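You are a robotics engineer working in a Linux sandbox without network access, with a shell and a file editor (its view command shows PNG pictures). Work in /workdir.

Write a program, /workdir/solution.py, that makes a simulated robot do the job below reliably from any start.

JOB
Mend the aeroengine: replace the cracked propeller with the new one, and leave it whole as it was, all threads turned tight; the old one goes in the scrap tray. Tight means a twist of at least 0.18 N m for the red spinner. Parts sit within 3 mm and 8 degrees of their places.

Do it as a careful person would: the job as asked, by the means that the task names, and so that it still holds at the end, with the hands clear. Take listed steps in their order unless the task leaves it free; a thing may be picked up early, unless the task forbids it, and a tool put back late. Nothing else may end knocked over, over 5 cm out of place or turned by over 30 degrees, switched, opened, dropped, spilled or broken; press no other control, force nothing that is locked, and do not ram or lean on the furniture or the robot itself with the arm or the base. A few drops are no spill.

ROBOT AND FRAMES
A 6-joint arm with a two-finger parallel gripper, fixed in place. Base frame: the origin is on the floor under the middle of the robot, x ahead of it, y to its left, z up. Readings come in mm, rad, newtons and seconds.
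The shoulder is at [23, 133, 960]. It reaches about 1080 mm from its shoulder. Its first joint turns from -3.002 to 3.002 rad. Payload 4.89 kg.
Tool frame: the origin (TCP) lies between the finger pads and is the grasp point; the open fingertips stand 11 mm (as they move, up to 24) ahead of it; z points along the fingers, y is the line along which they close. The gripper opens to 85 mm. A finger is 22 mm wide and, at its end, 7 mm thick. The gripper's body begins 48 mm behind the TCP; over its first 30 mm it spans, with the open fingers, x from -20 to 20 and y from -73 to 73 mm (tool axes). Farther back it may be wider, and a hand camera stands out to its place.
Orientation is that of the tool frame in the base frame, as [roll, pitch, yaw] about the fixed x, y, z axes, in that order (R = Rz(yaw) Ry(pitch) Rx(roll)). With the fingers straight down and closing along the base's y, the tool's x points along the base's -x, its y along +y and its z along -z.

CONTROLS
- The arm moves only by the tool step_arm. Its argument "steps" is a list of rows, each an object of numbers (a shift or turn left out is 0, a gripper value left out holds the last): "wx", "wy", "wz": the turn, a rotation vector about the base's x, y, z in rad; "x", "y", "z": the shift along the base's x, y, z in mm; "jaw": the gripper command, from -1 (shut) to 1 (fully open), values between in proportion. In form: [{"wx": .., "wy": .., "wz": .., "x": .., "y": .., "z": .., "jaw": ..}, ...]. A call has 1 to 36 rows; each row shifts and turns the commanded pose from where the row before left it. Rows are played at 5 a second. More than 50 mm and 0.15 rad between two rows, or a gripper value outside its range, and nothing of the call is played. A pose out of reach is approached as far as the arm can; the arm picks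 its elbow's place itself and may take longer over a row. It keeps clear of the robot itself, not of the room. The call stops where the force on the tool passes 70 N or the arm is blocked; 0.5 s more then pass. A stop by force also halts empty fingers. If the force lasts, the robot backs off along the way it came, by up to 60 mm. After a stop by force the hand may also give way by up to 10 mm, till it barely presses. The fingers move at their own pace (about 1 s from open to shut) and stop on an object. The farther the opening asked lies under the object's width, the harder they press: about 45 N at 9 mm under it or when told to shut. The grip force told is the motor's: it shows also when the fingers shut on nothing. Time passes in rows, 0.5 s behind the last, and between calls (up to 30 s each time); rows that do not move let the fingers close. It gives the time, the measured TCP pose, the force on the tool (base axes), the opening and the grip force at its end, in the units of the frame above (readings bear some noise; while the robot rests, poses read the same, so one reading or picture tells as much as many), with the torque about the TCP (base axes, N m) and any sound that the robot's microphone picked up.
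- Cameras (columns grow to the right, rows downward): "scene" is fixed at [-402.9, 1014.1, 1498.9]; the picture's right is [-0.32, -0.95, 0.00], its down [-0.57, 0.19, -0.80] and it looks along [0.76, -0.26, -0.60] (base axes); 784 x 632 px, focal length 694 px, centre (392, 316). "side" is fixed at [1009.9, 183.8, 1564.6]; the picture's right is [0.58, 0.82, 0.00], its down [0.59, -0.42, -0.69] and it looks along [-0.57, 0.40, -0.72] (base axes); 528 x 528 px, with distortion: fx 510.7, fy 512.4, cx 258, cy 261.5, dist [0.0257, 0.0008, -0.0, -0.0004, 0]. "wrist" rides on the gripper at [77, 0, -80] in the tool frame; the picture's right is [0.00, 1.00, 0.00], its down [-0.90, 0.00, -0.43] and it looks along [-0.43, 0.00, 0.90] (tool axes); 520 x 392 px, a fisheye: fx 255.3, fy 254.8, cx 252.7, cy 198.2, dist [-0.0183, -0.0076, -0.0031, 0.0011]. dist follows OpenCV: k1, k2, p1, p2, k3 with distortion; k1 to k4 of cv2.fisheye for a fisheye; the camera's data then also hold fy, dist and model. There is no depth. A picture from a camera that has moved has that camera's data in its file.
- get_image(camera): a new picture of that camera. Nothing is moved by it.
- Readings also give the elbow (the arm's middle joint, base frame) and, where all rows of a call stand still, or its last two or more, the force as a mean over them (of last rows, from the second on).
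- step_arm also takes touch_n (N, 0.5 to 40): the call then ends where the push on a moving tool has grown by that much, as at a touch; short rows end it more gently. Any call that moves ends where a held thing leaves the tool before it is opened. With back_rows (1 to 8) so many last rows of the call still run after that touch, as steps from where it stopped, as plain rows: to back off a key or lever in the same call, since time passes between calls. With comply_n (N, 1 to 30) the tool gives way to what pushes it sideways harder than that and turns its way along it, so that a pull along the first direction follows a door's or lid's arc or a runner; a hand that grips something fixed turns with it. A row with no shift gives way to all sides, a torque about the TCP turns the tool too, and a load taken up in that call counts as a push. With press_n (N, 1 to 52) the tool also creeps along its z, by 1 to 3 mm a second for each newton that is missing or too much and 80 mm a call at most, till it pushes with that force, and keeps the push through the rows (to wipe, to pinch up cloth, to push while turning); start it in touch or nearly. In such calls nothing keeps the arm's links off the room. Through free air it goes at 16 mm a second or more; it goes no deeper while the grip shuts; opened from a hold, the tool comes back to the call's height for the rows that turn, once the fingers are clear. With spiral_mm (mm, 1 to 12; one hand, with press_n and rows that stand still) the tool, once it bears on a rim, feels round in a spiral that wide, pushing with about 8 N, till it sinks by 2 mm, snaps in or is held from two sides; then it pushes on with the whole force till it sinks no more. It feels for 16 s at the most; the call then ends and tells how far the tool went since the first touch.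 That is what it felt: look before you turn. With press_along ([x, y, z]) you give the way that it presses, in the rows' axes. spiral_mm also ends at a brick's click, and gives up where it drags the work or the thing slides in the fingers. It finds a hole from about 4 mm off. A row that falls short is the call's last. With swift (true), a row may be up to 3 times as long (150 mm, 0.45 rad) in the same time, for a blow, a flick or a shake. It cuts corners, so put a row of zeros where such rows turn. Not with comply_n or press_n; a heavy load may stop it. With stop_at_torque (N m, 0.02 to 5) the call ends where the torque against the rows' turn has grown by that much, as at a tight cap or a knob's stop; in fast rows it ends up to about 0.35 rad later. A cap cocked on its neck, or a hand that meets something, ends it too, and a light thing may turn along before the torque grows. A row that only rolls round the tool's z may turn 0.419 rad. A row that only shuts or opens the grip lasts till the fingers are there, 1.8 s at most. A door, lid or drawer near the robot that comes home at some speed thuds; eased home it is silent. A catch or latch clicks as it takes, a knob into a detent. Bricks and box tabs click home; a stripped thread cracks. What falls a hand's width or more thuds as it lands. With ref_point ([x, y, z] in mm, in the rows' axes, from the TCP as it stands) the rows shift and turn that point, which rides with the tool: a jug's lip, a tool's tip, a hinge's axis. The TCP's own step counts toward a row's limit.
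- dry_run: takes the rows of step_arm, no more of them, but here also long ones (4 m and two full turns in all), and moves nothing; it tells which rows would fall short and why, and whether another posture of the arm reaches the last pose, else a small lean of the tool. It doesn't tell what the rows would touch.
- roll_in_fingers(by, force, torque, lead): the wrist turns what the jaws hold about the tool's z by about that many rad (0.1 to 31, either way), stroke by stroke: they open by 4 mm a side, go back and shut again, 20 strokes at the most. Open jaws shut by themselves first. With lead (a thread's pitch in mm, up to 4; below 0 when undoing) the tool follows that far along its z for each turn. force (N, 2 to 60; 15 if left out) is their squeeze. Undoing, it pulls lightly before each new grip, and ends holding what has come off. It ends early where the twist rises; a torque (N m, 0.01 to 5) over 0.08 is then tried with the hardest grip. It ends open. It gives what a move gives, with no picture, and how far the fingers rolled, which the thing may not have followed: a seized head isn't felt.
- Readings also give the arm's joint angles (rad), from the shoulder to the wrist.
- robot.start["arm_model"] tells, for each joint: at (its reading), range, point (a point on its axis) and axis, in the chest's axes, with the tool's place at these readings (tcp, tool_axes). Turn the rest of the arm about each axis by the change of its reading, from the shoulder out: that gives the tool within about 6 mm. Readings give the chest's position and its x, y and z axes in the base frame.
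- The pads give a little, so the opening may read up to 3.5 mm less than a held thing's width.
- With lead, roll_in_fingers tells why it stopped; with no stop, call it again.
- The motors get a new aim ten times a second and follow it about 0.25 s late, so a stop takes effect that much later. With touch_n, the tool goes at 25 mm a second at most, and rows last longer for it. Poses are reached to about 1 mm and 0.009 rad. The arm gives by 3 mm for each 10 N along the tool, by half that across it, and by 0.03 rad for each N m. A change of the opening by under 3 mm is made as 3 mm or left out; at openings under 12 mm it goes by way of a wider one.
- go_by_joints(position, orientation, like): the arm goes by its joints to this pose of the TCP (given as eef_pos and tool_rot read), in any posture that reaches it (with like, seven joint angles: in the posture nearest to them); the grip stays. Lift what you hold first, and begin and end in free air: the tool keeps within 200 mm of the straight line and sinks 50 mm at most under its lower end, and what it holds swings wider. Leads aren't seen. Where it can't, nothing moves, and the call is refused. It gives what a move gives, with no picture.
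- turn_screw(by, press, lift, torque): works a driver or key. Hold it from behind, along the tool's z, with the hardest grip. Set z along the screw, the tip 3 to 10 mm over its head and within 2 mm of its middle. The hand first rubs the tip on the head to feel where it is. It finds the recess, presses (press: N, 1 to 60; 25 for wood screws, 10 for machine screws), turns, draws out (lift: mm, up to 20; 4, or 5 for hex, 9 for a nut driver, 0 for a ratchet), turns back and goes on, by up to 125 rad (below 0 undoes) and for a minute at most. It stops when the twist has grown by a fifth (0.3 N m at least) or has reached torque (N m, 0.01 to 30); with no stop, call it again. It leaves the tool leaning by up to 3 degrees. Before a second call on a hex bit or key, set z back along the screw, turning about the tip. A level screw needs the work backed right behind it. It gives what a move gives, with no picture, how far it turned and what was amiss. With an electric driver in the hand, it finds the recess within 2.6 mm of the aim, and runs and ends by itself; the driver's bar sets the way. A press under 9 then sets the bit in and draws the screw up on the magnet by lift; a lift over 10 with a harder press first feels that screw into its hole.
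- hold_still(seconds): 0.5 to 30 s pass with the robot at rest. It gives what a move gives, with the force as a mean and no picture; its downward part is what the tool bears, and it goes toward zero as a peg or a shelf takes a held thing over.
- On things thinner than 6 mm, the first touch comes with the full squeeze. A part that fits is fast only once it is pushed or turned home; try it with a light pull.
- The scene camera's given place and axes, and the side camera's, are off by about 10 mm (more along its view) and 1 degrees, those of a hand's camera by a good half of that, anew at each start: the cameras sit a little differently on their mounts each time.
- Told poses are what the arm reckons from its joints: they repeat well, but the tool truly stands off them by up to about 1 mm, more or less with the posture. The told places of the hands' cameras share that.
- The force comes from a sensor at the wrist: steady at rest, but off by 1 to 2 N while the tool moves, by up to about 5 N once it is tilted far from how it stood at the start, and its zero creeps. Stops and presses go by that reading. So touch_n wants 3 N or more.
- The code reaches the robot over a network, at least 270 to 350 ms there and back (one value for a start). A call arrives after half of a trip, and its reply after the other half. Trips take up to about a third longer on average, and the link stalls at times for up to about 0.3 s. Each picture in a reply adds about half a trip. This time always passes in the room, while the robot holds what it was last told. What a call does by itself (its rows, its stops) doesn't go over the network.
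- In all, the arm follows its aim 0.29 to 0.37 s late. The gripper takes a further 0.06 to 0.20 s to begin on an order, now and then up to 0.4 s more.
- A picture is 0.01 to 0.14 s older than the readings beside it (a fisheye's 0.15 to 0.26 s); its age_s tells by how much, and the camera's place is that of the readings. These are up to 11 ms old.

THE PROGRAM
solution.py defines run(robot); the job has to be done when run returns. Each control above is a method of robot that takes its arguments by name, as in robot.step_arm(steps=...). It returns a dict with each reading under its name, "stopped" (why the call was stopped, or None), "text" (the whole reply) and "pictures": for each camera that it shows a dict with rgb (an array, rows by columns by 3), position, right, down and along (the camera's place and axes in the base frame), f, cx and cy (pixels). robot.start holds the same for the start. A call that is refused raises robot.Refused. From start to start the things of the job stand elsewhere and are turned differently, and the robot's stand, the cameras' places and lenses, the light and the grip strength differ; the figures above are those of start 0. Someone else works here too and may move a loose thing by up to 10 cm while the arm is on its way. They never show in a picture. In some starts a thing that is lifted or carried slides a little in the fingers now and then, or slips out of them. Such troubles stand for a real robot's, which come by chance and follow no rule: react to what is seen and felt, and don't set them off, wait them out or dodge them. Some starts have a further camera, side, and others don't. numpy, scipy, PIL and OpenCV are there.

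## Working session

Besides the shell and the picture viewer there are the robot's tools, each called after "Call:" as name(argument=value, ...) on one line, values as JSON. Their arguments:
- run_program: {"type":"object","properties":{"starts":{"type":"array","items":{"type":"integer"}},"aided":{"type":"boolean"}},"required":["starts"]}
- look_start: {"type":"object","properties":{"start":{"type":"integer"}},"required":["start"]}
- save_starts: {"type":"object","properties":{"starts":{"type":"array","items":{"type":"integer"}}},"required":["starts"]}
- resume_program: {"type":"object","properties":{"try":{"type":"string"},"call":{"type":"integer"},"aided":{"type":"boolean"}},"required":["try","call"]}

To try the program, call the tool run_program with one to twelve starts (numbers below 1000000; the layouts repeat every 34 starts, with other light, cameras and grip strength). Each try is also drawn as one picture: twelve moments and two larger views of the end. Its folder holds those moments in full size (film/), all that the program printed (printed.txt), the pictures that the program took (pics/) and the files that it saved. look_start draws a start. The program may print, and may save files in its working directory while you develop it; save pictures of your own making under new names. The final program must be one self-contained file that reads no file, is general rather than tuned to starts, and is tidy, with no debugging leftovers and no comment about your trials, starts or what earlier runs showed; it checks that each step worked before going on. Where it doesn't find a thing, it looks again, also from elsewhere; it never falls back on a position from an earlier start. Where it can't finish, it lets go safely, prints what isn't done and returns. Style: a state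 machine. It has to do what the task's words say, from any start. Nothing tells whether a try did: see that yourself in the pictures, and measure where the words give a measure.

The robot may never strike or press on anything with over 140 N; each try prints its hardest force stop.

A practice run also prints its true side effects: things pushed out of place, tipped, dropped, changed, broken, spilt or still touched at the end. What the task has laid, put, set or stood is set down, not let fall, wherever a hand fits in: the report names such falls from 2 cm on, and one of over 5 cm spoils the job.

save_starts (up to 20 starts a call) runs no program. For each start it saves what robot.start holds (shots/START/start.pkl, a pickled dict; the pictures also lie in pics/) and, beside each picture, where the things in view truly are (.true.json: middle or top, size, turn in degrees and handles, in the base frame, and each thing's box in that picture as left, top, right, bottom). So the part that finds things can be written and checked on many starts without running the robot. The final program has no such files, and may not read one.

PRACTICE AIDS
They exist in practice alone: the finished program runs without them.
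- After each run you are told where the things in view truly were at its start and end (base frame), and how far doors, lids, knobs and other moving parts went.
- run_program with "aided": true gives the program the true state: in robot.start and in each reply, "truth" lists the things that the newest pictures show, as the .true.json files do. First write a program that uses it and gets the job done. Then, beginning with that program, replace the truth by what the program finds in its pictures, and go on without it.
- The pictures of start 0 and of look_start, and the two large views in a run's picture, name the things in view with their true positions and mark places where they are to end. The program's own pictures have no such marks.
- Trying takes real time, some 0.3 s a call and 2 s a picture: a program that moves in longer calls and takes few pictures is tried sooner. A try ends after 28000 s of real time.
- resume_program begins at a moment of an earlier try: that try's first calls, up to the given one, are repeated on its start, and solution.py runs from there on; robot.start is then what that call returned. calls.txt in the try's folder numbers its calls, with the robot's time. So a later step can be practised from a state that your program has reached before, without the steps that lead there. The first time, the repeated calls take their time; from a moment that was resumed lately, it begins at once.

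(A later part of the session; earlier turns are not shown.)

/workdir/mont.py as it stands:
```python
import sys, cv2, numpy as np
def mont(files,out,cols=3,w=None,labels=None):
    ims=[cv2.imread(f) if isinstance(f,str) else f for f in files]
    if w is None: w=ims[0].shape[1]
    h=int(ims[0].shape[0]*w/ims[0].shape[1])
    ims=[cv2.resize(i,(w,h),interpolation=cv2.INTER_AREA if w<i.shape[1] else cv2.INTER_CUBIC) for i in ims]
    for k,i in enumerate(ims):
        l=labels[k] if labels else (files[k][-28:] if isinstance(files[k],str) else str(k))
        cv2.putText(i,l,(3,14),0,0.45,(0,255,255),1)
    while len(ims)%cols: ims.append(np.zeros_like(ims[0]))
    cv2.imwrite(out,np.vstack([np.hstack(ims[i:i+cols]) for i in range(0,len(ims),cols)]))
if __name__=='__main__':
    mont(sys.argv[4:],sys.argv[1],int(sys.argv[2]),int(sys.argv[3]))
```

View /workdir/v/a.png

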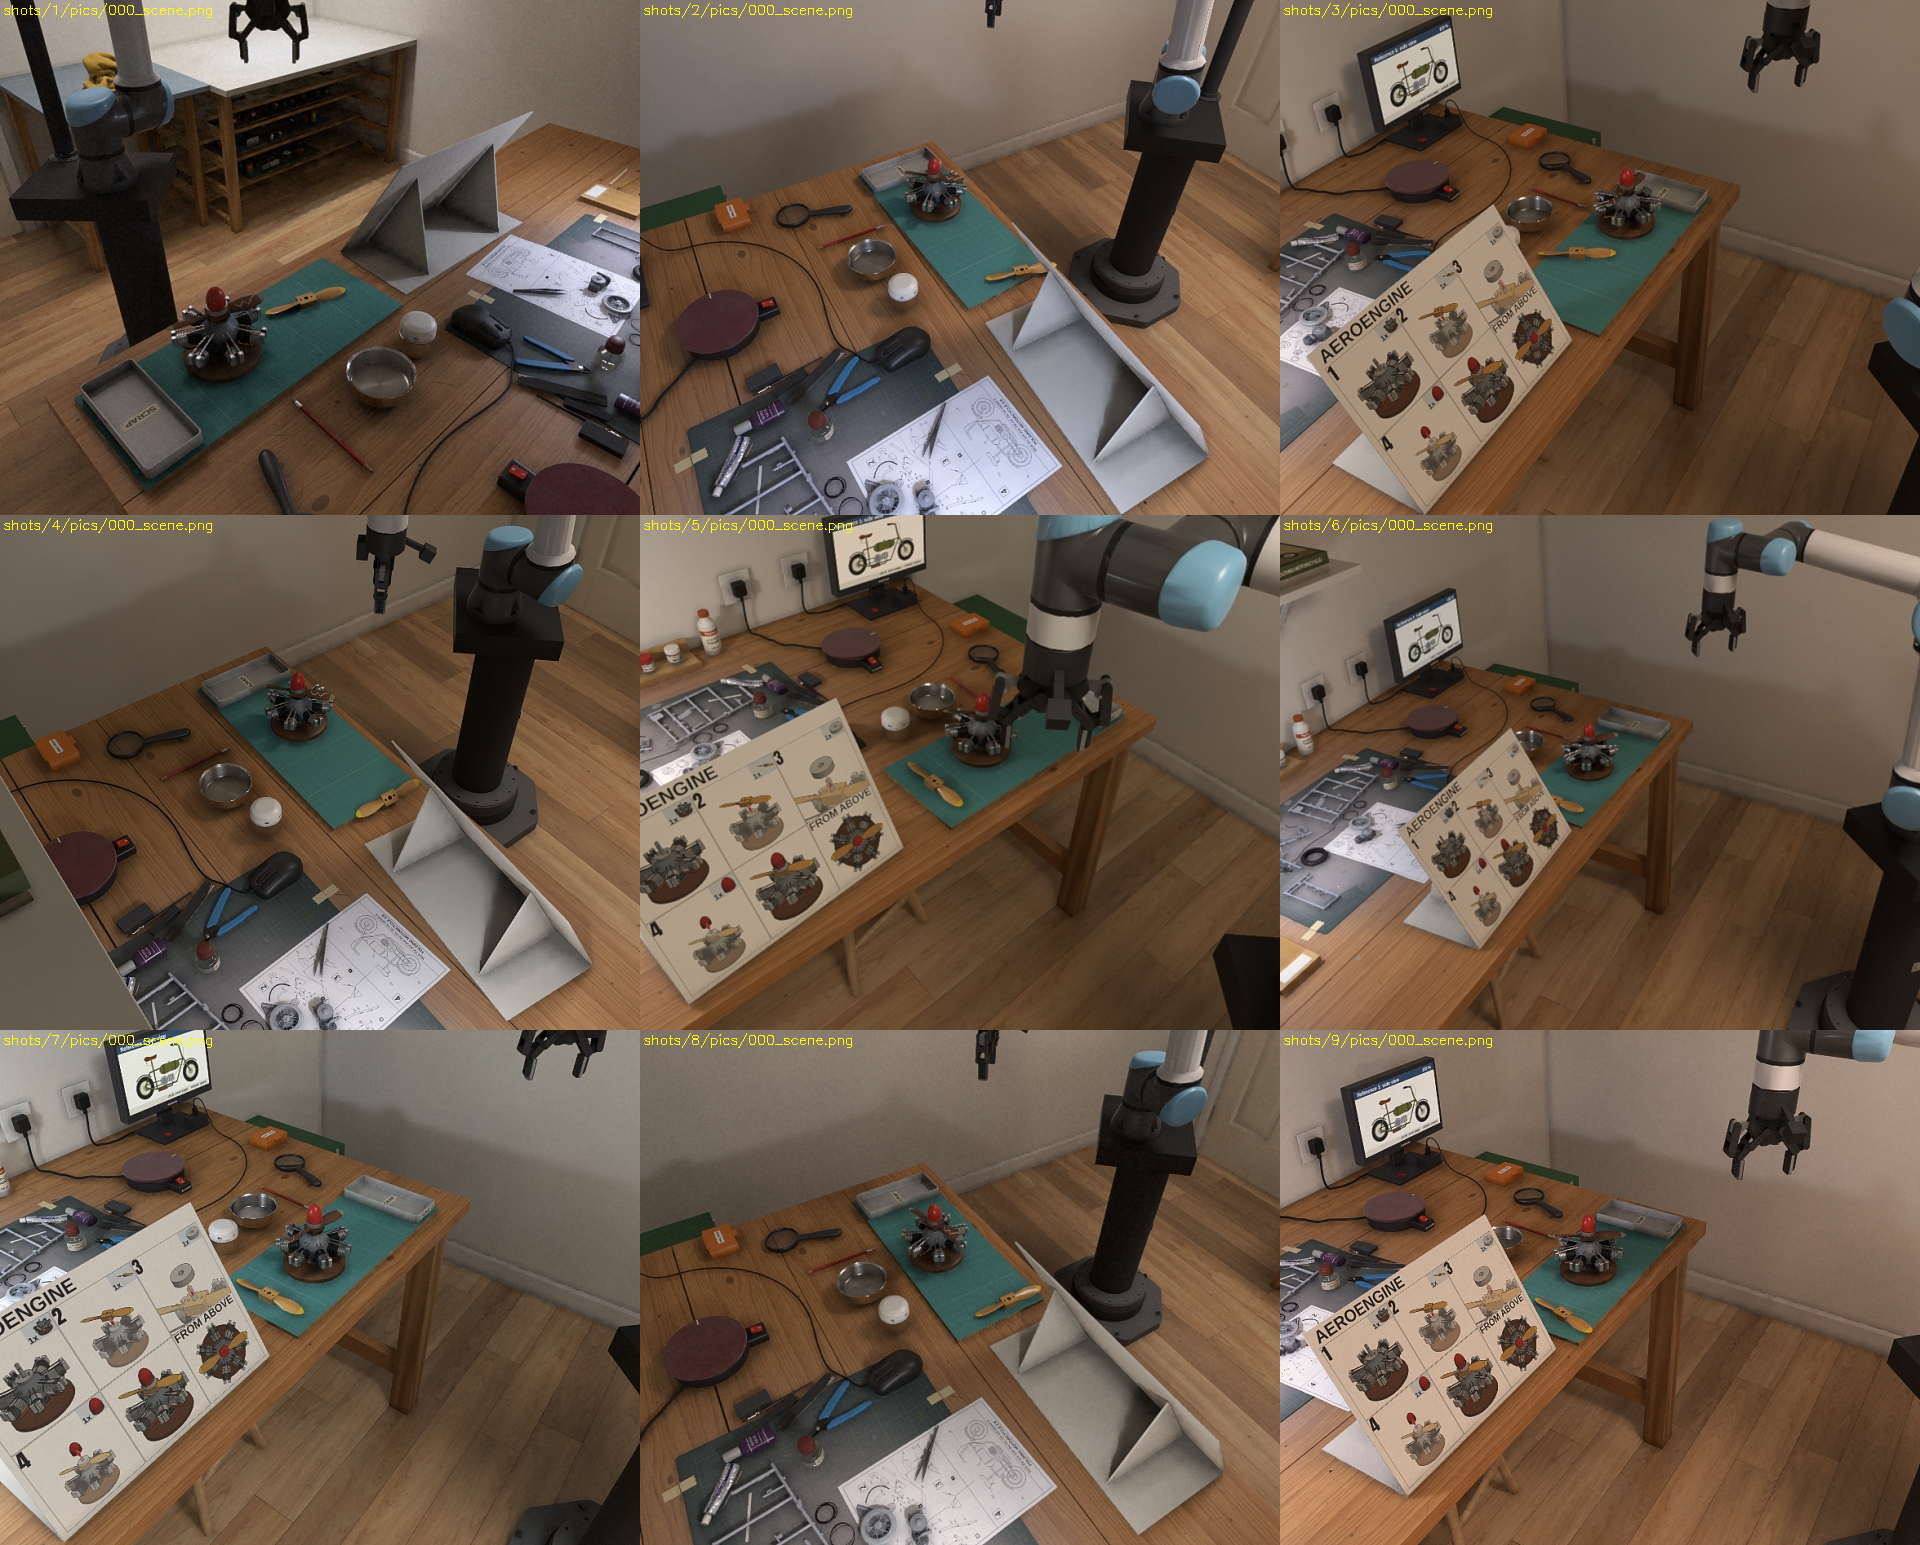

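View /workdir/v/b.png

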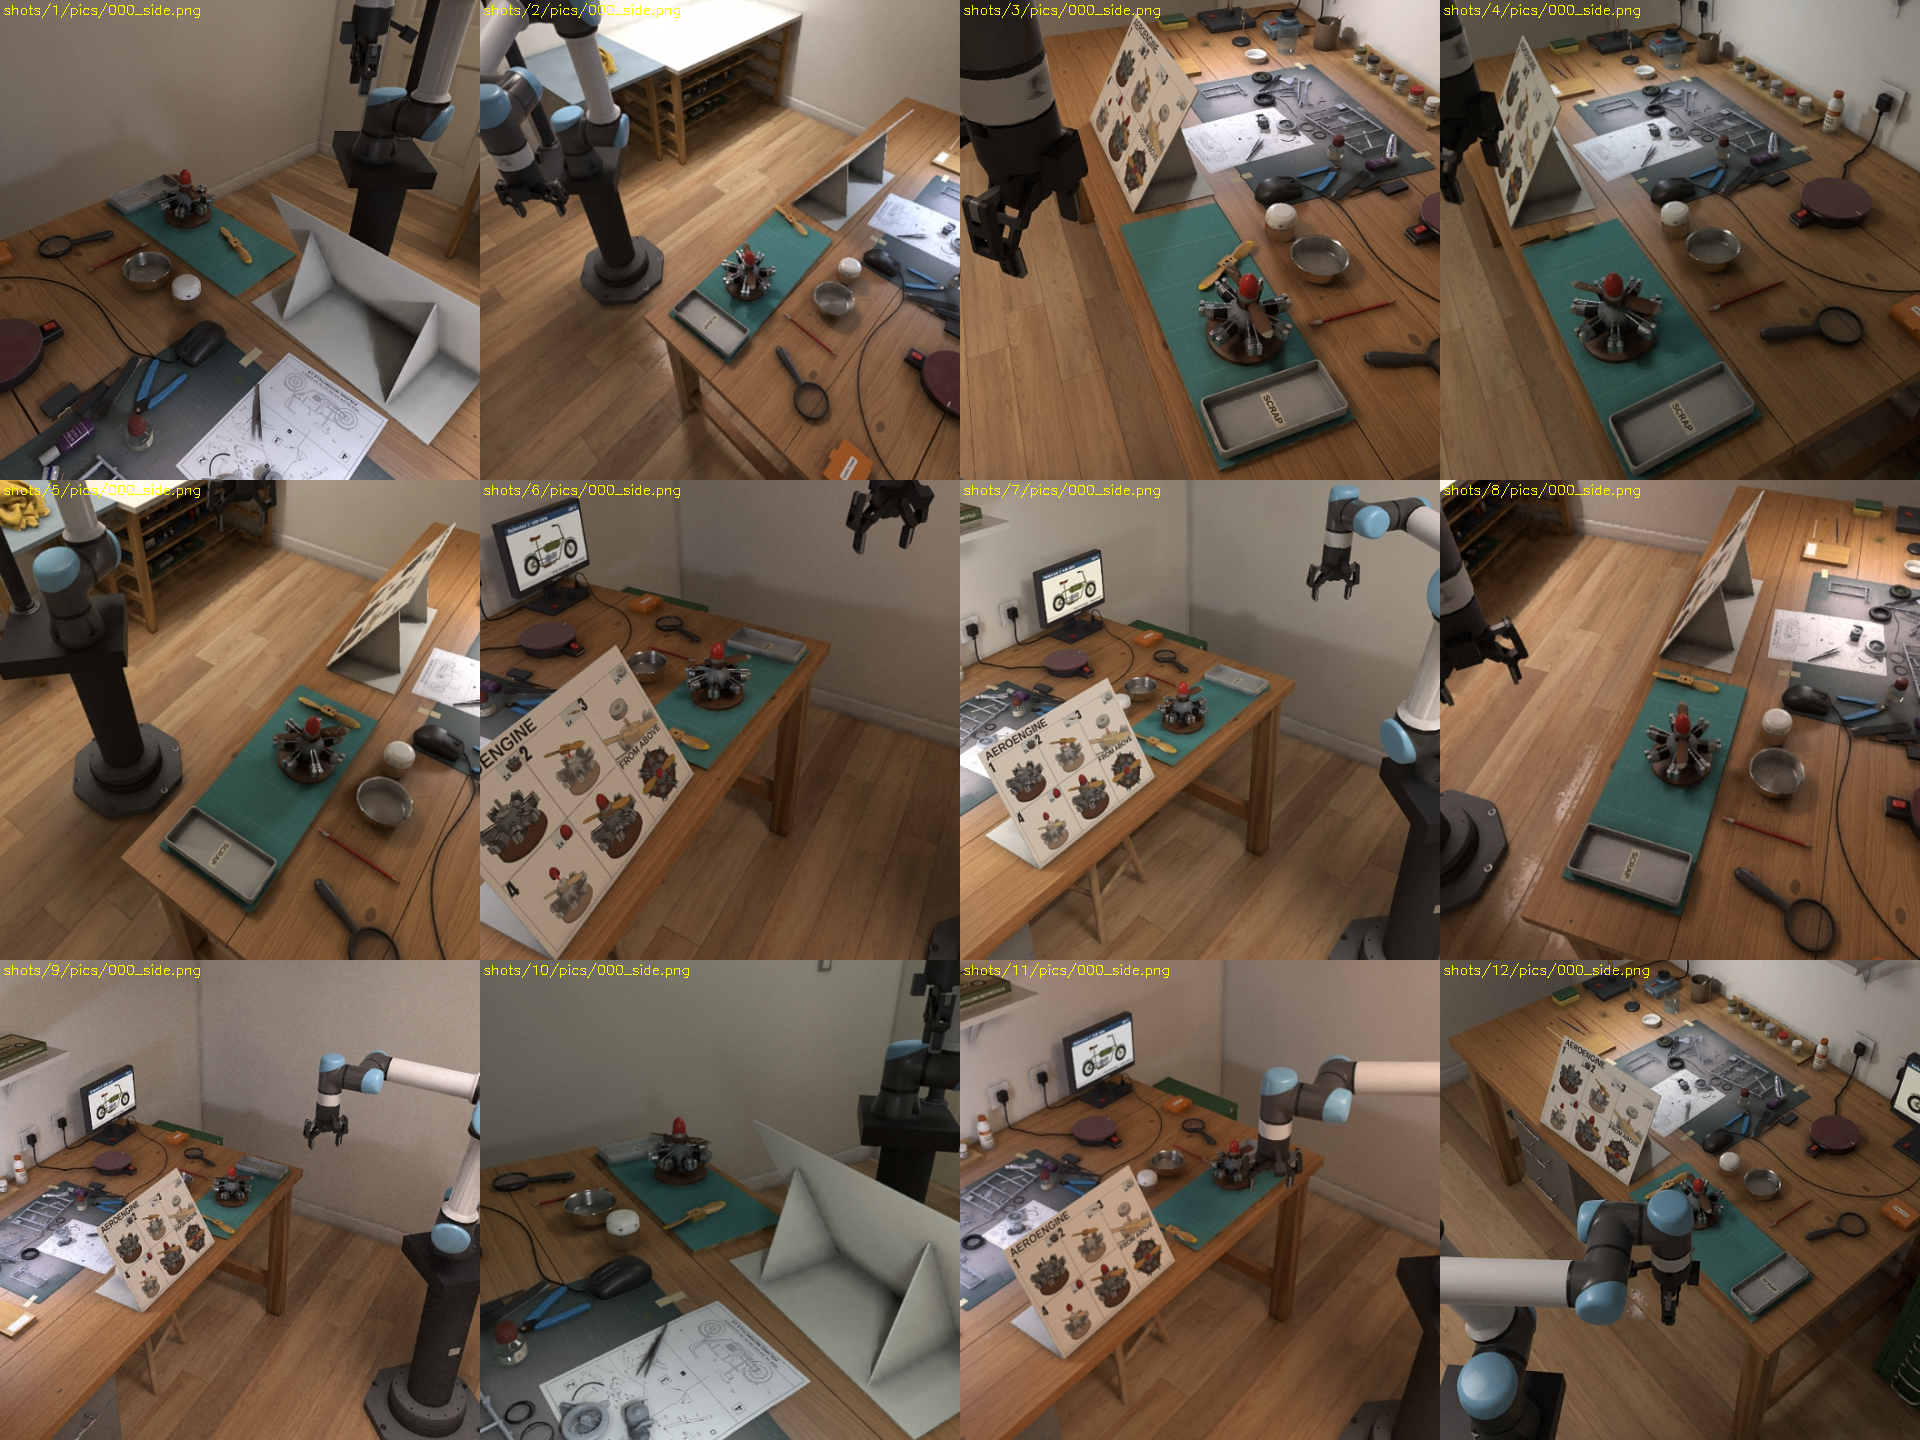

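View /workdir/v/c.png

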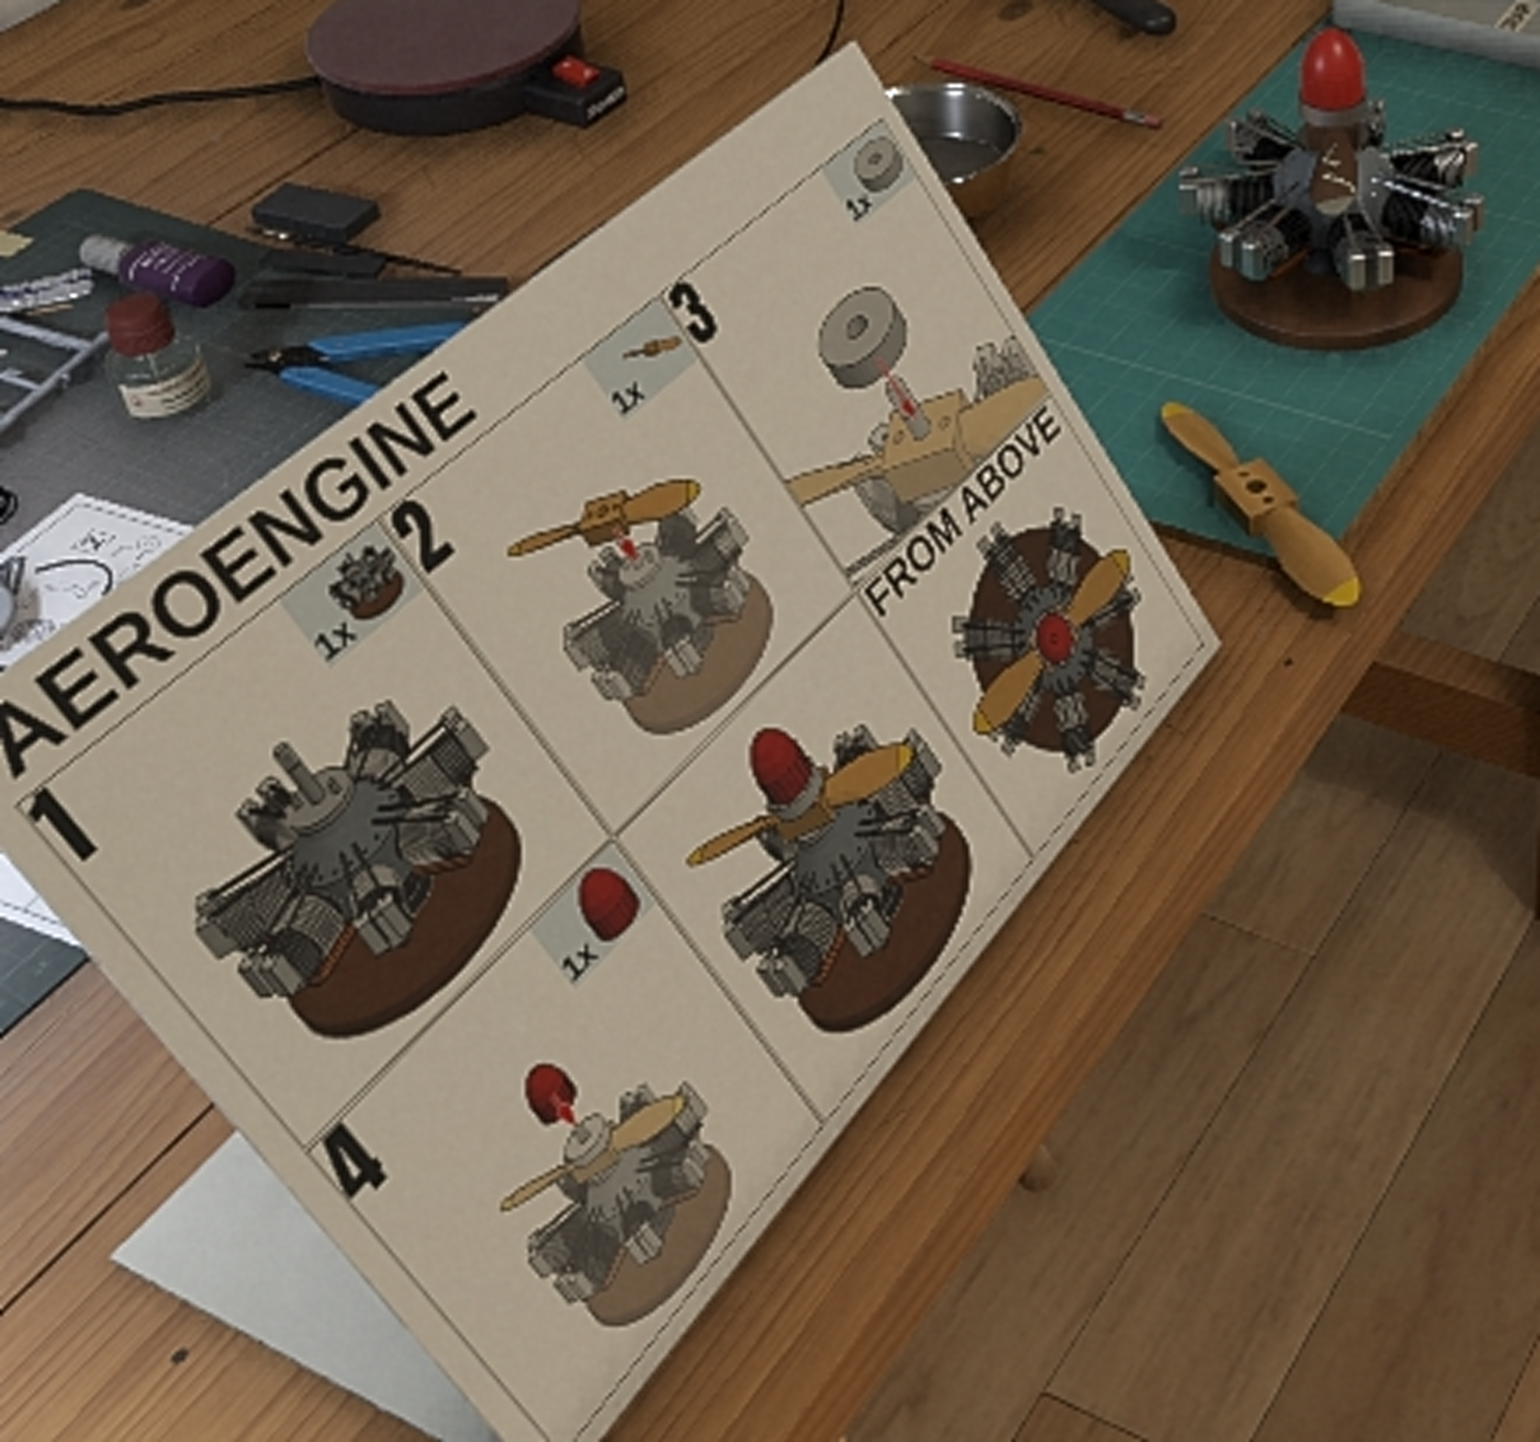

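```bash
cd /workdir; cat > lib0.py <<'E'
import numpy as np, pickle, cv2
from scipy.spatial.transform import Rotation as Rot
np.set_printoptions(suppress=True, precision=2, linewidth=200)
def down(yaw): return Rot.from_euler('xyz',[np.pi,0,yaw]).as_matrix()
class A:
    def __init__(s,robot):
        s.r=robot; s.last=robot.start; s.n=0; s.truth={}; s.upd(robot.start)
    def upd(s,o):
        if 'eef_pos' in o: s.last=o
        tr=o.get('truth')
        if tr:
            if isinstance(tr,dict): tr=tr.get('things',tr)
            for t in tr: s.truth[t['name']]=t
        return o
    @property
    def p(s): return np.array(s.last['eef_pos'])
    @property
    def R(s): return Rot.from_euler('xyz',s.last['tool_rot']).as_matrix()
    def show(s,tag,o=None):
        o=o or s.last
        print(tag,'|',' ; '.join(l for l in o['text'].split('\n') if not l.startswith(('chest','elbow'))), '| stopped',o['stopped'], list(o['pictures']))
    def step(s,rows,**k):
        return s.upd(s.r.step_arm(steps=rows,**k))
    def go(s,p=None,R=None,jaw=None,v=40,w=0.14,tail=1,**k):
        d=np.zeros(3) if p is None else np.array(p,float)-s.p
        rv=np.zeros(3) if R is None else Rot.from_matrix(R@s.R.T).as_rotvec()
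        n=int(max(1,np.ceil(np.linalg.norm(d)/v),np.ceil(np.linalg.norm(rv)/w)))
        row=dict(zip(['x','y','z','wx','wy','wz'],map(float,np.r_[d,rv]/n)))
        if jaw is not None: row['jaw']=jaw
        rows=[row]*n+[{'x':0.}]*tail
        for i in range(0,len(rows),36): o=s.step(rows[i:i+36],**k)
        return o
    def pic(s,tag,cam='wrist'):
        o=s.upd(s.r.get_image(camera=cam)); pc=o['pictures'][cam]
        pickle.dump(dict(pic=pc,p=s.p,R=s.R,truth=dict(s.truth),o={k:v for k,v in o.items() if k!='pictures'}),open(f'{s.n:02d}_{tag}.pkl','wb')); s.n+=1
        return pc
E
cat > exp.py <<'E'
def run(robot):
    a=A(robot)
    print(robot.start.get('truth'))
    c=np.array(a.truth['red spinner']['centre'])
    a.go([c[0],c[1],1120],down(np.pi+0.785)); a.show('high'); a.pic('high')
    a.go([c[0],c[1],1020],down(np.pi+0.785)); a.show('mid'); a.pic('mid')
    for k,dy in enumerate([0,-1.57,0,1.57]):
        a.go([c[0],c[1],965],down(np.pi+0.785+dy)); a.show('v'); 
        if k!=2: a.pic('v')
    a.go([c[0],c[1],965],down(np.pi+0.785),jaw=0.3)
    a.go([c[0],c[1],916],down(np.pi+0.785),v=15); a.show('down'); a.pic('down')
    a.step([{'jaw':-1}]); a.show('shut'); a.pic('shut')
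    a.upd(robot.hold_still(seconds=0.5)); a.show('still')
    a.step([{'jaw':0.}]); a.show('open')
    for i in range(3):
        o=a.upd(robot.roll_in_fingers(by=-12,force=30,lead=-1.5,torque=0.5)); a.show('roll'); print({k:v for k,v in o.items() if k not in('pictures','text')}); a.pic('roll')
        print(a.truth['red spinner'])
        if o['gripper_force']>1: break
E
cat lib0.py exp.py > solution.py
```

```text
(no output)
```

Call:
run_program(starts=[0], aided=true)

```text
start 0: the program ran to its end; ended at 135 s after 24 calls; force stops 0; side effects: none; picture: runs/003_start0/film.png
truly, at the start (base frame, mm): model aeroengine middle [578.0, 696.0, 850.0], turned -18.0 degrees; new propeller middle [414.0, 789.0, 796.0], turned -167.0 degrees; hub plate middle [578.0, 694.0, 895.0], turned -18.0 degrees; red spinner middle [578.0, 694.0, 918.0], turned -18.0 degrees; cracked propeller middle [578.0, 694.0, 884.0], turned -18.0 degrees; scrap tray top [795.0, 507.0, 793.0], turned -45.0 degrees
truly, at the end (base frame, mm): model aeroengine middle [578.0, 695.0, 850.0], turned -8.0 degrees; new propeller middle [414.0, 789.0, 796.0], turned -167.0 degrees; hub plate middle [578.0, 694.0, 895.0], turned -25.0 degrees; red spinner middle [578.0, 694.0, 918.0], turned 26.0 degrees; cracked propeller middle [578.0, 694.0, 884.0], turned -5.0 degrees; scrap tray top [795.0, 507.0, 793.0], turned -45.0 degrees; teal project board middle [639.0, 662.0, 784.0], turned -45.0 degrees; steel parts dish middle [742.0, 877.0, 801.0], turned -45.0 degrees; timer dial middle [643.0, 948.0, 828.0], turned to 0.0 degrees (shut 0.0, open 355.0); kitchen timer middle [643.0, 948.0, 797.0], turned -45.0 degrees; pencil middle [831.0, 795.0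, 784.0], turned 43.0 degrees; scrap tray middle [795.0, 507.0, 801.0], turned -45.0 degrees; black computer mouse middle [600.0, 1068.0, 801.0], turned -42.0 degrees; right mouse button middle [630.0, 1075.0, 810.0], turned to -0.0 degrees (shut 0.0, open 2.0); left mouse button middle [603.0, 1098.0, 810.0], turned to -0.0 degrees (shut 0.0, open 2.0); magnifying glass middle [955.0, 742.0, 789.0], turned 25.0 degrees
truly, parts that move: timer dial turns from 0 (shut) to 355 (open) degrees: 0 at the start, 0 to 0 on the way, 0 at the end; right mouse button turns from 0 (shut) to 2 (open) degrees: -0 at the start, -0 to -0 on the way, -0 at the end; left mouse button turns from 0 (shut) to 2 (open) degrees: -0 at the start, -0 to -0 on the way, -0 at the end
e': [578.0, 695.0, 850.0], 'size': [157.0, 153.0, 122.0], 'yaw': -8.0, 'tilt': 0, 'foot_top_z': [789.0, 911.0]}, {'name': 'new propeller', 'centre': [414.0, 789.0, 796.0], 'size': [168.0, 26.0, 14.0], 'yaw': -167.0, 'tilt': 0, 'foot_top_z': [789.0, 803.0]}, {'name': 'hub plate', 'centre': [578.0, 694.0, 895.0], 'size': [34.0, 32.0, 9.0], 'yaw': -25.0, 'tilt': 0, 'foot_top_z': [891.0, 900.0]}, {'name': 'red spinner', 'centre': [578.0, 694.0, 918.0], 'size': [30.0, 30.0, 36.0], 'yaw': 26.0, 'tilt': 0, 'foot_top_z': [900.0, 936.0]}, {'name': 'cracked propeller', 'centre': [578.0, 694.0, 884.0], 'size': [168.0, 26.0, 14.0], 'yaw': -5.0, 'tilt': 0, 'foot_top_z': [877.0, 891.0]}, {'name': 'scrap tray', 'top': [795.0, 507.0, 793.0], 'size': [82.0, 196.0], 'yaw': -45.0}, {'name': 'teal project board', 'centre': [639.0, 662.0, 784.0], 'size': [550.0, 220.0, 9.0], 'yaw': -45.0, 'tilt': 0, 'foot_top_z': [780.0, 789.0]}, {'name': 'steel parts dish', 'centre': [742.0, 877.0, 801.0], 'size': [110.0, 107.0, 42.0], 'yaw': -45.0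, 'tilt': 0, 'foot_top_z': [780.0, 822.0]}, {'name': 'timer dial', 'centre': [643.0, 948.0, 828.0], 'moves': 'turns', 'axis': [0.0, 0.0, -1.0], 'pivot': [643.0, 948.0, 819.0], 'now': 0.0, 'shut_open': [0.0, 355.0]}, {'name': 'kitchen timer', 'centre': [643.0, 948.0, 797.0], 'size': [62.0, 62.0, 34.0], 'yaw': -45.0, 'tilt': 0, 'foot_top_z': [780.0, 814.0]}, {'name': 'pencil', 'centre': [831.0, 795.0, 784.0], 'size': [172.0, 8.0, 8.0], 'yaw': 43.0, 'tilt': 0, 'foot_top_z': [780.0, 788.0]}, {'name': 'scrap tray', 'centre': [795.0, 507.0, 801.0], 'size': [90.0, 205.0, 24.0], 'yaw': -45.0, 'tilt': 0, 'foot_top_z': [789.0, 813.0]}, {'name': 'black computer mouse', 'centre': [600.0, 1068.0, 801.0], 'size': [66.0, 112.0, 36.0], 'yaw': -42.0, 'tilt': 0, 'foot_top_z': [783.0, 819.0]}, {'name': 'right mouse button', 'centre': [630.0, 1075.0, 810.0], 'moves': 'turns', 'axis': [-0.74, 0.67, 0.0], 'pivot': [604.0, 1073.0, 816.0], 'now': -0.0, 'shut_open': [0.0, 2.0]}, {'name': 'left mouse button', 'centre': [603.0, 1098.0, 810.0], 'moves': 'turns', 'axis': [-0.74, 0.67, 0.0], 'pivot': [604.0, 1073.0, 816.0], 'now': -0.0, 'shut_open': [0.0, 2.0]}, {'name': 'magnifying glass', 'centre': [955.0, 742.0, 789.0], 'size': [190.0, 83.0, 18.0], 'yaw': 25.0, 'tilt': 0, 'foot_top_z': [780.0, 798.0], 'handles': [[911.0, 722.0, 789.0]]}]}
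{'name': 'red spinner', 'centre': [578.0, 694.0, 918.0], 'size': [30.0, 30.0, 36.0], 'yaw': 26.0, 'tilt': 0, 'foot_top_z': [900.0, 936.0]}
```

```bash
cd /workdir/runs/003_start0; ls . pics; cat calls.txt | cut -c1-200; grep -v "^{'stopped\|^\[{" printed.txt | sed 's/truth.*|/|/' | cut -c1-600; grep "^{'stopped" printed.txt | sed "s/'truth'.*//" | cut -c1-700
```

```text
.:
00_high.pkl
01_mid.pkl
02_v.pkl
03_v.pkl
04_v.pkl
05_down.pkl
06_shut.pkl
07_roll.pkl
08_roll.pkl
09_roll.pkl
calls.txt
film
film.png
pics
printed.txt
solution.py

pics:
000_scene.json
000_scene.png
000_side.json
000_side.png
000_wrist.json
000_wrist.png
002_wrist.json
002_wrist.png
005_wrist.json
005_wrist.png
007_wrist.json
007_wrist.png
010_wrist.json
010_wrist.png
014_wrist.json
014_wrist.png
018_wrist.json
018_wrist.png
020_wrist.json
020_wrist.png
026_wrist.json
026_wrist.png
029_wrist.json
029_wrist.png
032_wrist.json
032_wrist.png
1 3.2 s step_arm
2 3.6 s get_image
3 5.5 s step_arm
4 6.0 s get_image
5 7.9 s step_arm
6 8.4 s get_image
7 12.1 s step_arm
8 12.6 s get_image
9 16.5 s step_arm
10 20.1 s step_arm
11 20.4 s get_image
12 24.2 s step_arm
13 26.3 s step_arm
14 26.7 s get_image
15 28.7 s step_arm
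16 29.1 s get_image
17 30.6 s hold_still
18 32.2 s step_arm
19 46.4 s roll_in_fingers
20 46.9 s get_image
21 61.5 s roll_in_fingers
22 61.9 s get_image
23 134.4 s roll_in_fingers
24 134.7 s get_image
high | t: 3.2 ; eef_pos: [573.8, 645.2, 1117.5] ; tool_rot: [-3.14, 0.009, -2.447] ; force: [0.2, 0.3, 0.6] ; moment: [-0.04, 0.03, 0.01] ; finger_gap: 85.2 ; gripper_force: 0.1 ; joint angles: [0.737, 1.011, 0.0, 0.105, 1.122, 1.573, 0.04] ; out of reach, approached as far as the arm can: row 10 (row 10: joint 3 at its end (1 is at the shoulder); short by 11.0 mm and 0.017 rad) ; joints allow a turn about the tool's z of: [2.967, -2.967] | stopped None []
mid | t: 5.5 ; eef_pos: [577.2, 693.6, 1019.7] ; tool_rot: [3.141, -0.007, -2.352] ; force: [0.0, 0.2, 0.4] ; moment: [-0.03, 0.02, 0.01] ; finger_gap: 85.2 ; gripper_force: 0.0 ; joint angles: [0.775, 1.122, 0.0, 0.141, 1.257, 1.571, -0.016] ; joints allow a turn about the tool's z of: [2.967, -2.967] | stopped None []
v | t: 7.9 ; eef_pos: [578.5, 693.8, 965.1] ; tool_rot: [-3.141, 0.002, -2.36] ; force: [0.2, 0.0, 1.1] ; moment: [-0.01, 0.03, 0.0] ; finger_gap: 85.2 ; gripper_force: 0.0 ; joint angles: [0.773, 1.03, 0.0, 0.471, 1.503, 1.571, -0.009] ; joints allow a turn about the tool's z of: [2.967, -2.967] | stopped None []
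v | t: 12.1 ; eef_pos: [578.9, 694.5, 964.9] ; tool_rot: [3.141, 0.003, 2.361] ; force: [0.0, 0.7, 0.9] ; moment: [-0.1, 0.01, 0.0] ; finger_gap: 85.2 ; gripper_force: 0.0 ; joint angles: [0.775, 1.037, 0.0, 0.456, 1.492, 1.574, 1.555] ; joints allow a turn about the tool's z of: [1.396, -4.538] | stopped None []
v | t: 16.5 ; eef_pos: [577.7, 694.3, 964.5] ; tool_rot: [3.14, -0.004, -2.361] ; force: [0.5, 0.2, 0.2] ; moment: [-0.05, 0.09, 0.0] ; finger_gap: 85.2 ; gripper_force: 0.0 ; joint angles: [0.775, 1.035, 0.0, 0.459, 1.491, 1.569, -0.007] ; joints allow a turn about the tool's z of: [2.967, -2.967] | stopped None []
v | t: 20.1 ; eef_pos: [577.6, 694.6, 964.9] ; tool_rot: [-3.141, 0.0, -0.782] ; force: [0.1, 0.1, 0.3] ; moment: [-0.05, 0.02, -0.01] ; finger_gap: 85.2 ; gripper_force: 0.1 ; joint angles: [0.775, 1.031, 0.0, 0.466, 1.497, 1.571, -1.585] ; joints allow a turn about the tool's z of: [4.538, -1.396] | stopped None []
down | t: 26.3 ; eef_pos: [578.1, 694.1, 915.9] ; tool_rot: [-3.14, 0.002, -2.36] ; force: [0.7, 0.5, 0.9] ; moment: [-0.09, 0.11, 0.0] ; finger_gap: 55.2 ; gripper_force: 0.0 ; joint angles: [0.775, 1.028, 0.0, 0.597, 1.627, 1.573, -0.007] ; joints allow a turn about the tool's z of: [2.967, -2.967] | stopped None []
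shut | t: 28.7 ; eef_pos: [578.1, 694.6, 916.5] ; tool_rot: [3.14, 0.002, -2.358] ; force: [-1.7, 1.9, 1.4] ; mean force: [-0.55, 1.02, 1.11] ; moment: [0.03, 0.02, 0.0] ; finger_gap: 33.6 ; gripper_force: 44.8 ; joint angles: [0.773, 1.03, 0.0, 0.593, 1.623, 1.569, -0.009] ; joints allow a turn about the tool's z of: [2.967, -2.967] | stopped None []
still | t: 30.6 ; eef_pos: [578.1, 694.6, 916.5] ; tool_rot: [3.14, 0.002, -2.358] ; force: [-1.8, 1.6, 1.3] ; mean force: [-1.74, 1.61, 1.24] ; moment: [0.07, 0.05, 0.0] ; finger_gap: 33.6 ; gripper_force: 45.4 ; joint angles: [0.773, 1.03, 0.0, 0.593, 1.623, 1.567, -0.009] | stopped None []
open | t: 32.2 ; eef_pos: [577.9, 693.5, 916.1] ; tool_rot: [3.14, 0.002, -2.358] ; force: [0.1, -0.2, 0.3] ; mean force: [-0.36, 0.45, 0.59] ; moment: [0.03, 0.02, 0.0] ; finger_gap: 42.3 ; gripper_force: 0.1 ; joint angles: [0.773, 1.026, 0.0, 0.6, 1.628, 1.569, -0.01] ; joints allow a turn about the tool's z of: [2.967, -2.967] | stopped None []
roll | t: 46.4 ; eef_pos: [577.9, 693.8, 916.0] ; tool_rot: [3.138, 0.0, -1.998] ; force: [0.0, 0.3, 0.0] ; mean force: [0.22, 0.08, 0.11] ; moment: [-0.05, 0.02, 0.0] ; finger_gap: 49.5 ; gripper_force: 0.1 ; joint angles: [0.773, 1.03, 0.0, 0.595, 1.623, 1.567, -0.37] ; fingers rolled: -0.157 ; strokes: 2 ; stopped: the twist at the wrist rose to the torque asked for | stopped the twist at the wrist rose to the torque asked for []
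{'name': 'red spinner', 'centre': [578.0, 694.0, 918.0], 'size': [30.0, 30.0, 36.0], 'yaw': -5.0, 'tilt': 0, 'foot_top_z': [900.0, 935.0]}
roll | t: 61.5 ; eef_pos: [577.9, 693.9, 916.1] ; tool_rot: [3.138, 0.0, -1.754] ; force: [0.2, -0.2, -0.1] ; mean force: [0.29, -0.14, -0.25] ; moment: [0.02, 0.04, 0.02] ; finger_gap: 48.3 ; gripper_force: 0.0 ; joint angles: [0.773, 1.031, 0.0, 0.592, 1.62, 1.567, -0.614] ; fingers rolled: -0.105 ; strokes: 2 ; stopped: the twist at the wrist rose to the torque asked for | stopped the twist at the wrist rose to the torque asked for []
{'name': 'red spinner', 'centre': [578.0, 694.0, 918.0], 'size': [30.0, 30.0, 36.0], 'yaw': 5.0, 'tilt': 0, 'foot_top_z': [900.0, 935.0]}
roll | t: 134.4 ; eef_pos: [577.9, 694.3, 918.6] ; tool_rot: [3.128, -0.009, -2.328] ; force: [0.1, 0.2, 0.6] ; mean force: [0.09, 0.23, 0.64] ; moment: [-0.04, 0.03, -0.01] ; finger_gap: 48.3 ; gripper_force: 0.1 ; joint angles: [0.771, 1.037, 0.0, 0.574, 1.6, 1.557, -0.042] ; fingers rolled: -12.008 ; strokes: 6 | stopped None []
{'name': 'red spinner', 'centre': [578.0, 694.0, 918.0], 'size': [30.0, 30.0, 36.0], 'yaw': 26.0, 'tilt': 0, 'foot_top_z': [900.0, 936.0]}
{'stopped': 'the twist at the wrist rose to the torque asked for', 't': 46.4, 'eef_pos': [577.9, 693.8, 916.0], 'tool_rot': [3.138, 0.0, -1.998], 'force': [0.0, 0.3, 0.0], 'mean force': [0.22, 0.08, 0.11], 'moment': [-0.05, 0.02, 0.0], 'finger_gap': 49.5, 'gripper_force': 0.1, 'joint angles': [0.773, 1.03, 0.0, 0.595, 1.623, 1.567, -0.37], 'elbow': [315.8, 259.1, 1178.9], 'chest position': [-0.0, 0.0, 960.0], 'chest axes': [[1.0, 0.0, 0.0], [0.0, 1.0, 0.0], [0.0, 0.0, 1.0]], 'fingers rolled': -0.157, 'strokes': 2, 
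{'stopped': 'the twist at the wrist rose to the torque asked for', 't': 61.5, 'eef_pos': [577.9, 693.9, 916.1], 'tool_rot': [3.138, 0.0, -1.754], 'force': [0.2, -0.2, -0.1], 'mean force': [0.29, -0.14, -0.25], 'moment': [0.02, 0.04, 0.02], 'finger_gap': 48.3, 'gripper_force': 0.0, 'joint angles': [0.773, 1.031, 0.0, 0.592, 1.62, 1.567, -0.614], 'elbow': [316.2, 260.1, 1177.9], 'chest position': [-0.0, 0.0, 960.0], 'chest axes': [[1.0, 0.0, 0.0], [0.0, 1.0, 0.0], [0.0, 0.0, 1.0]], 'fingers rolled': -0.105, 'strokes': 2, 
{'stopped': None, 't': 134.4, 'eef_pos': [577.9, 694.3, 918.6], 'tool_rot': [3.128, -0.009, -2.328], 'force': [0.1, 0.2, 0.6], 'mean force': [0.09, 0.23, 0.64], 'moment': [-0.04, 0.03, -0.01], 'finger_gap': 48.3, 'gripper_force': 0.1, 'joint angles': [0.771, 1.037, 0.0, 0.574, 1.6, 1.557, -0.042], 'elbow': [317.0, 260.0, 1177.2], 'chest position': [-0.0, 0.0, 960.0], 'chest axes': [[1.0, 0.0, 0.0], [0.0, 1.0, 0.0], [0.0, 0.0, 1.0]], 'fingers rolled': -12.008, 'strokes': 6, 
```

```bash
cd /workdir; python3 mont.py v/a.png 3 660 runs/003_start0/pics/{002,005,007,010,014,018,020,026,032}_wrist.png
```

```text
(no output)
```

View /workdir/v/a.png

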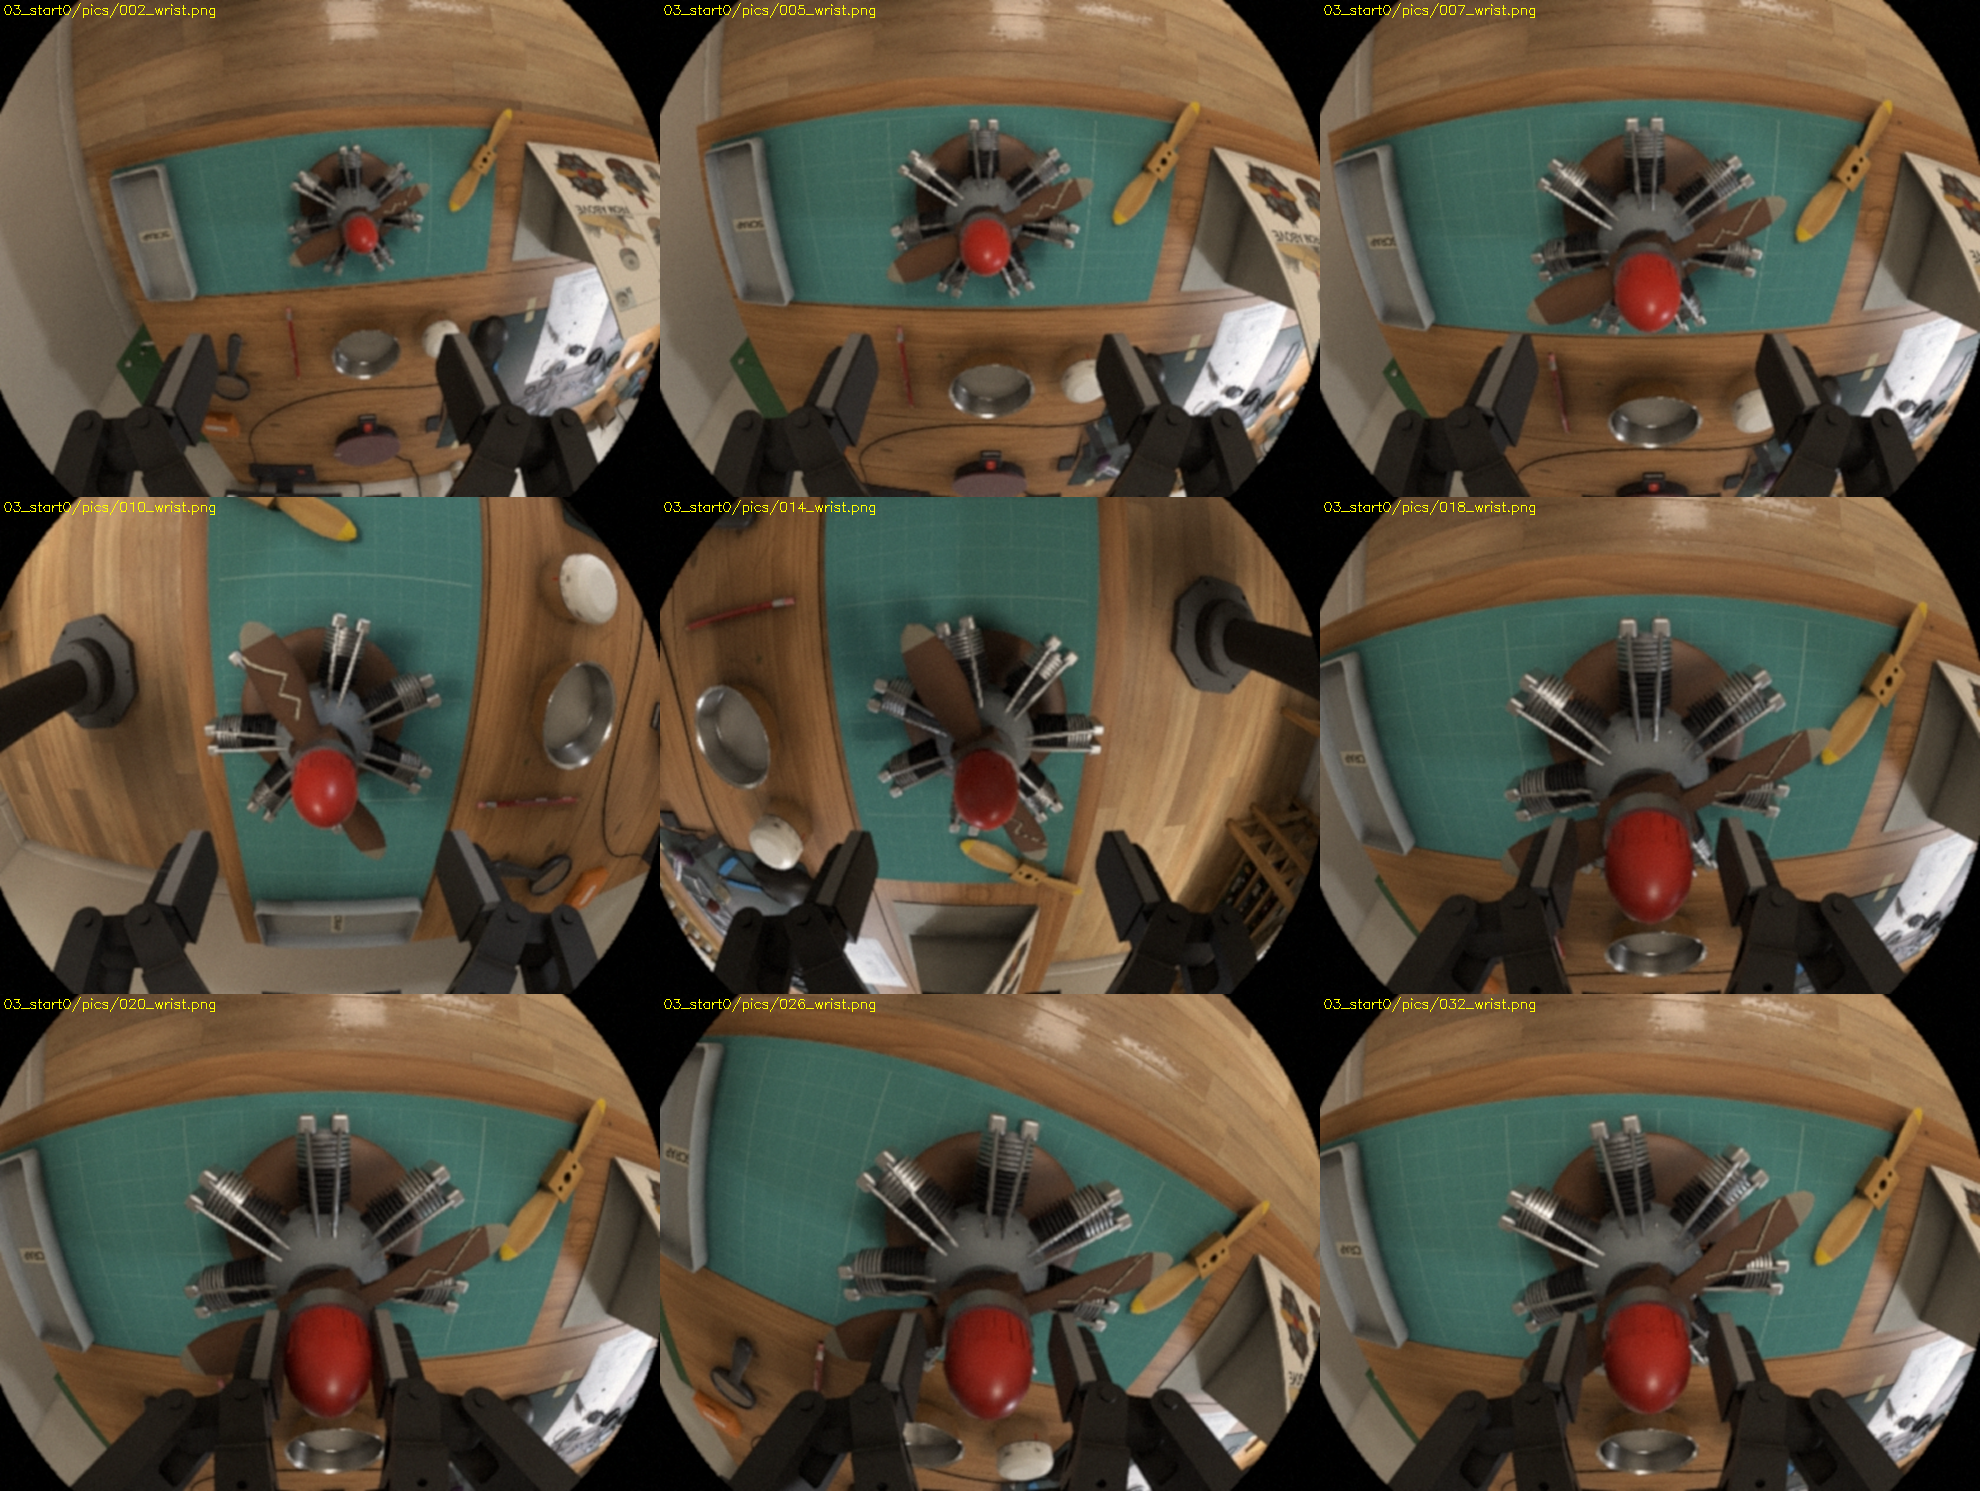

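```bash
cd /workdir; python3 - <<'E'
s=open('lib0.py').read()
s=s.replace("""        print(tag,'|',' ; '.join(l for l in o['text'].split('\\n') if not l.startswith(('chest','elbow'))), '| stopped',o['stopped'], list(o['pictures']))""",
"""        print(tag,'|',' ; '.join(l for l in o['text'].split('\\n') if not l.startswith(('chest','elbow','joint','truth'))).replace('eef_pos','p').replace('tool_rot','r').replace('finger_','').replace('gripper_force','gf'))
    def tr(s,*names):
        for n in names:
            t=s.truth[n]; print('     T',n,t.get('centre'),t.get('yaw'),t.get('tilt'),t.get('foot_top_z'))""")
open('lib0.py','w').write(s)
E
cat > exp.py <<'E'
def run(robot):
    a=A(robot)
    a.show('s')
    for d in [.3,.3,.3,.3,-.3,-.3,-.3,-.3,0,0]:
        a.step([{'x':d},{'x':0}]); a.show(f'x{d}')
    for d in [.004,.004,.004,-.004,-.004,-.004]:
        a.step([{'wx':d},{'x':0}]); a.show(f'wx{d}')
    a.go([578,694,925.5],down(np.pi+0.785),v=15); a.show('down')
    a.step([{'jaw':-1}]); a.show('shut'); a.pic('shut')
    for i in range(12):
        a.step([{'wz':0.04},{'x':0},{'x':0}]); a.show('turn')
    a.pic('t'); a.tr('red spinner','model aeroengine','hub plate','cracked propeller')
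    a.step([{'jaw':0.}]); a.show('open')
    for i in range(6):
        o=a.upd(robot.roll_in_fingers(by=-6.28,force=30,lead=-1.5,torque=0.5)); a.show('roll'); a.pic('roll')
        a.tr('red spinner','model aeroengine')
        if o['gripper_force']>1: break
E
cat lib0.py exp.py > solution.py
```

```text
(no output)
```

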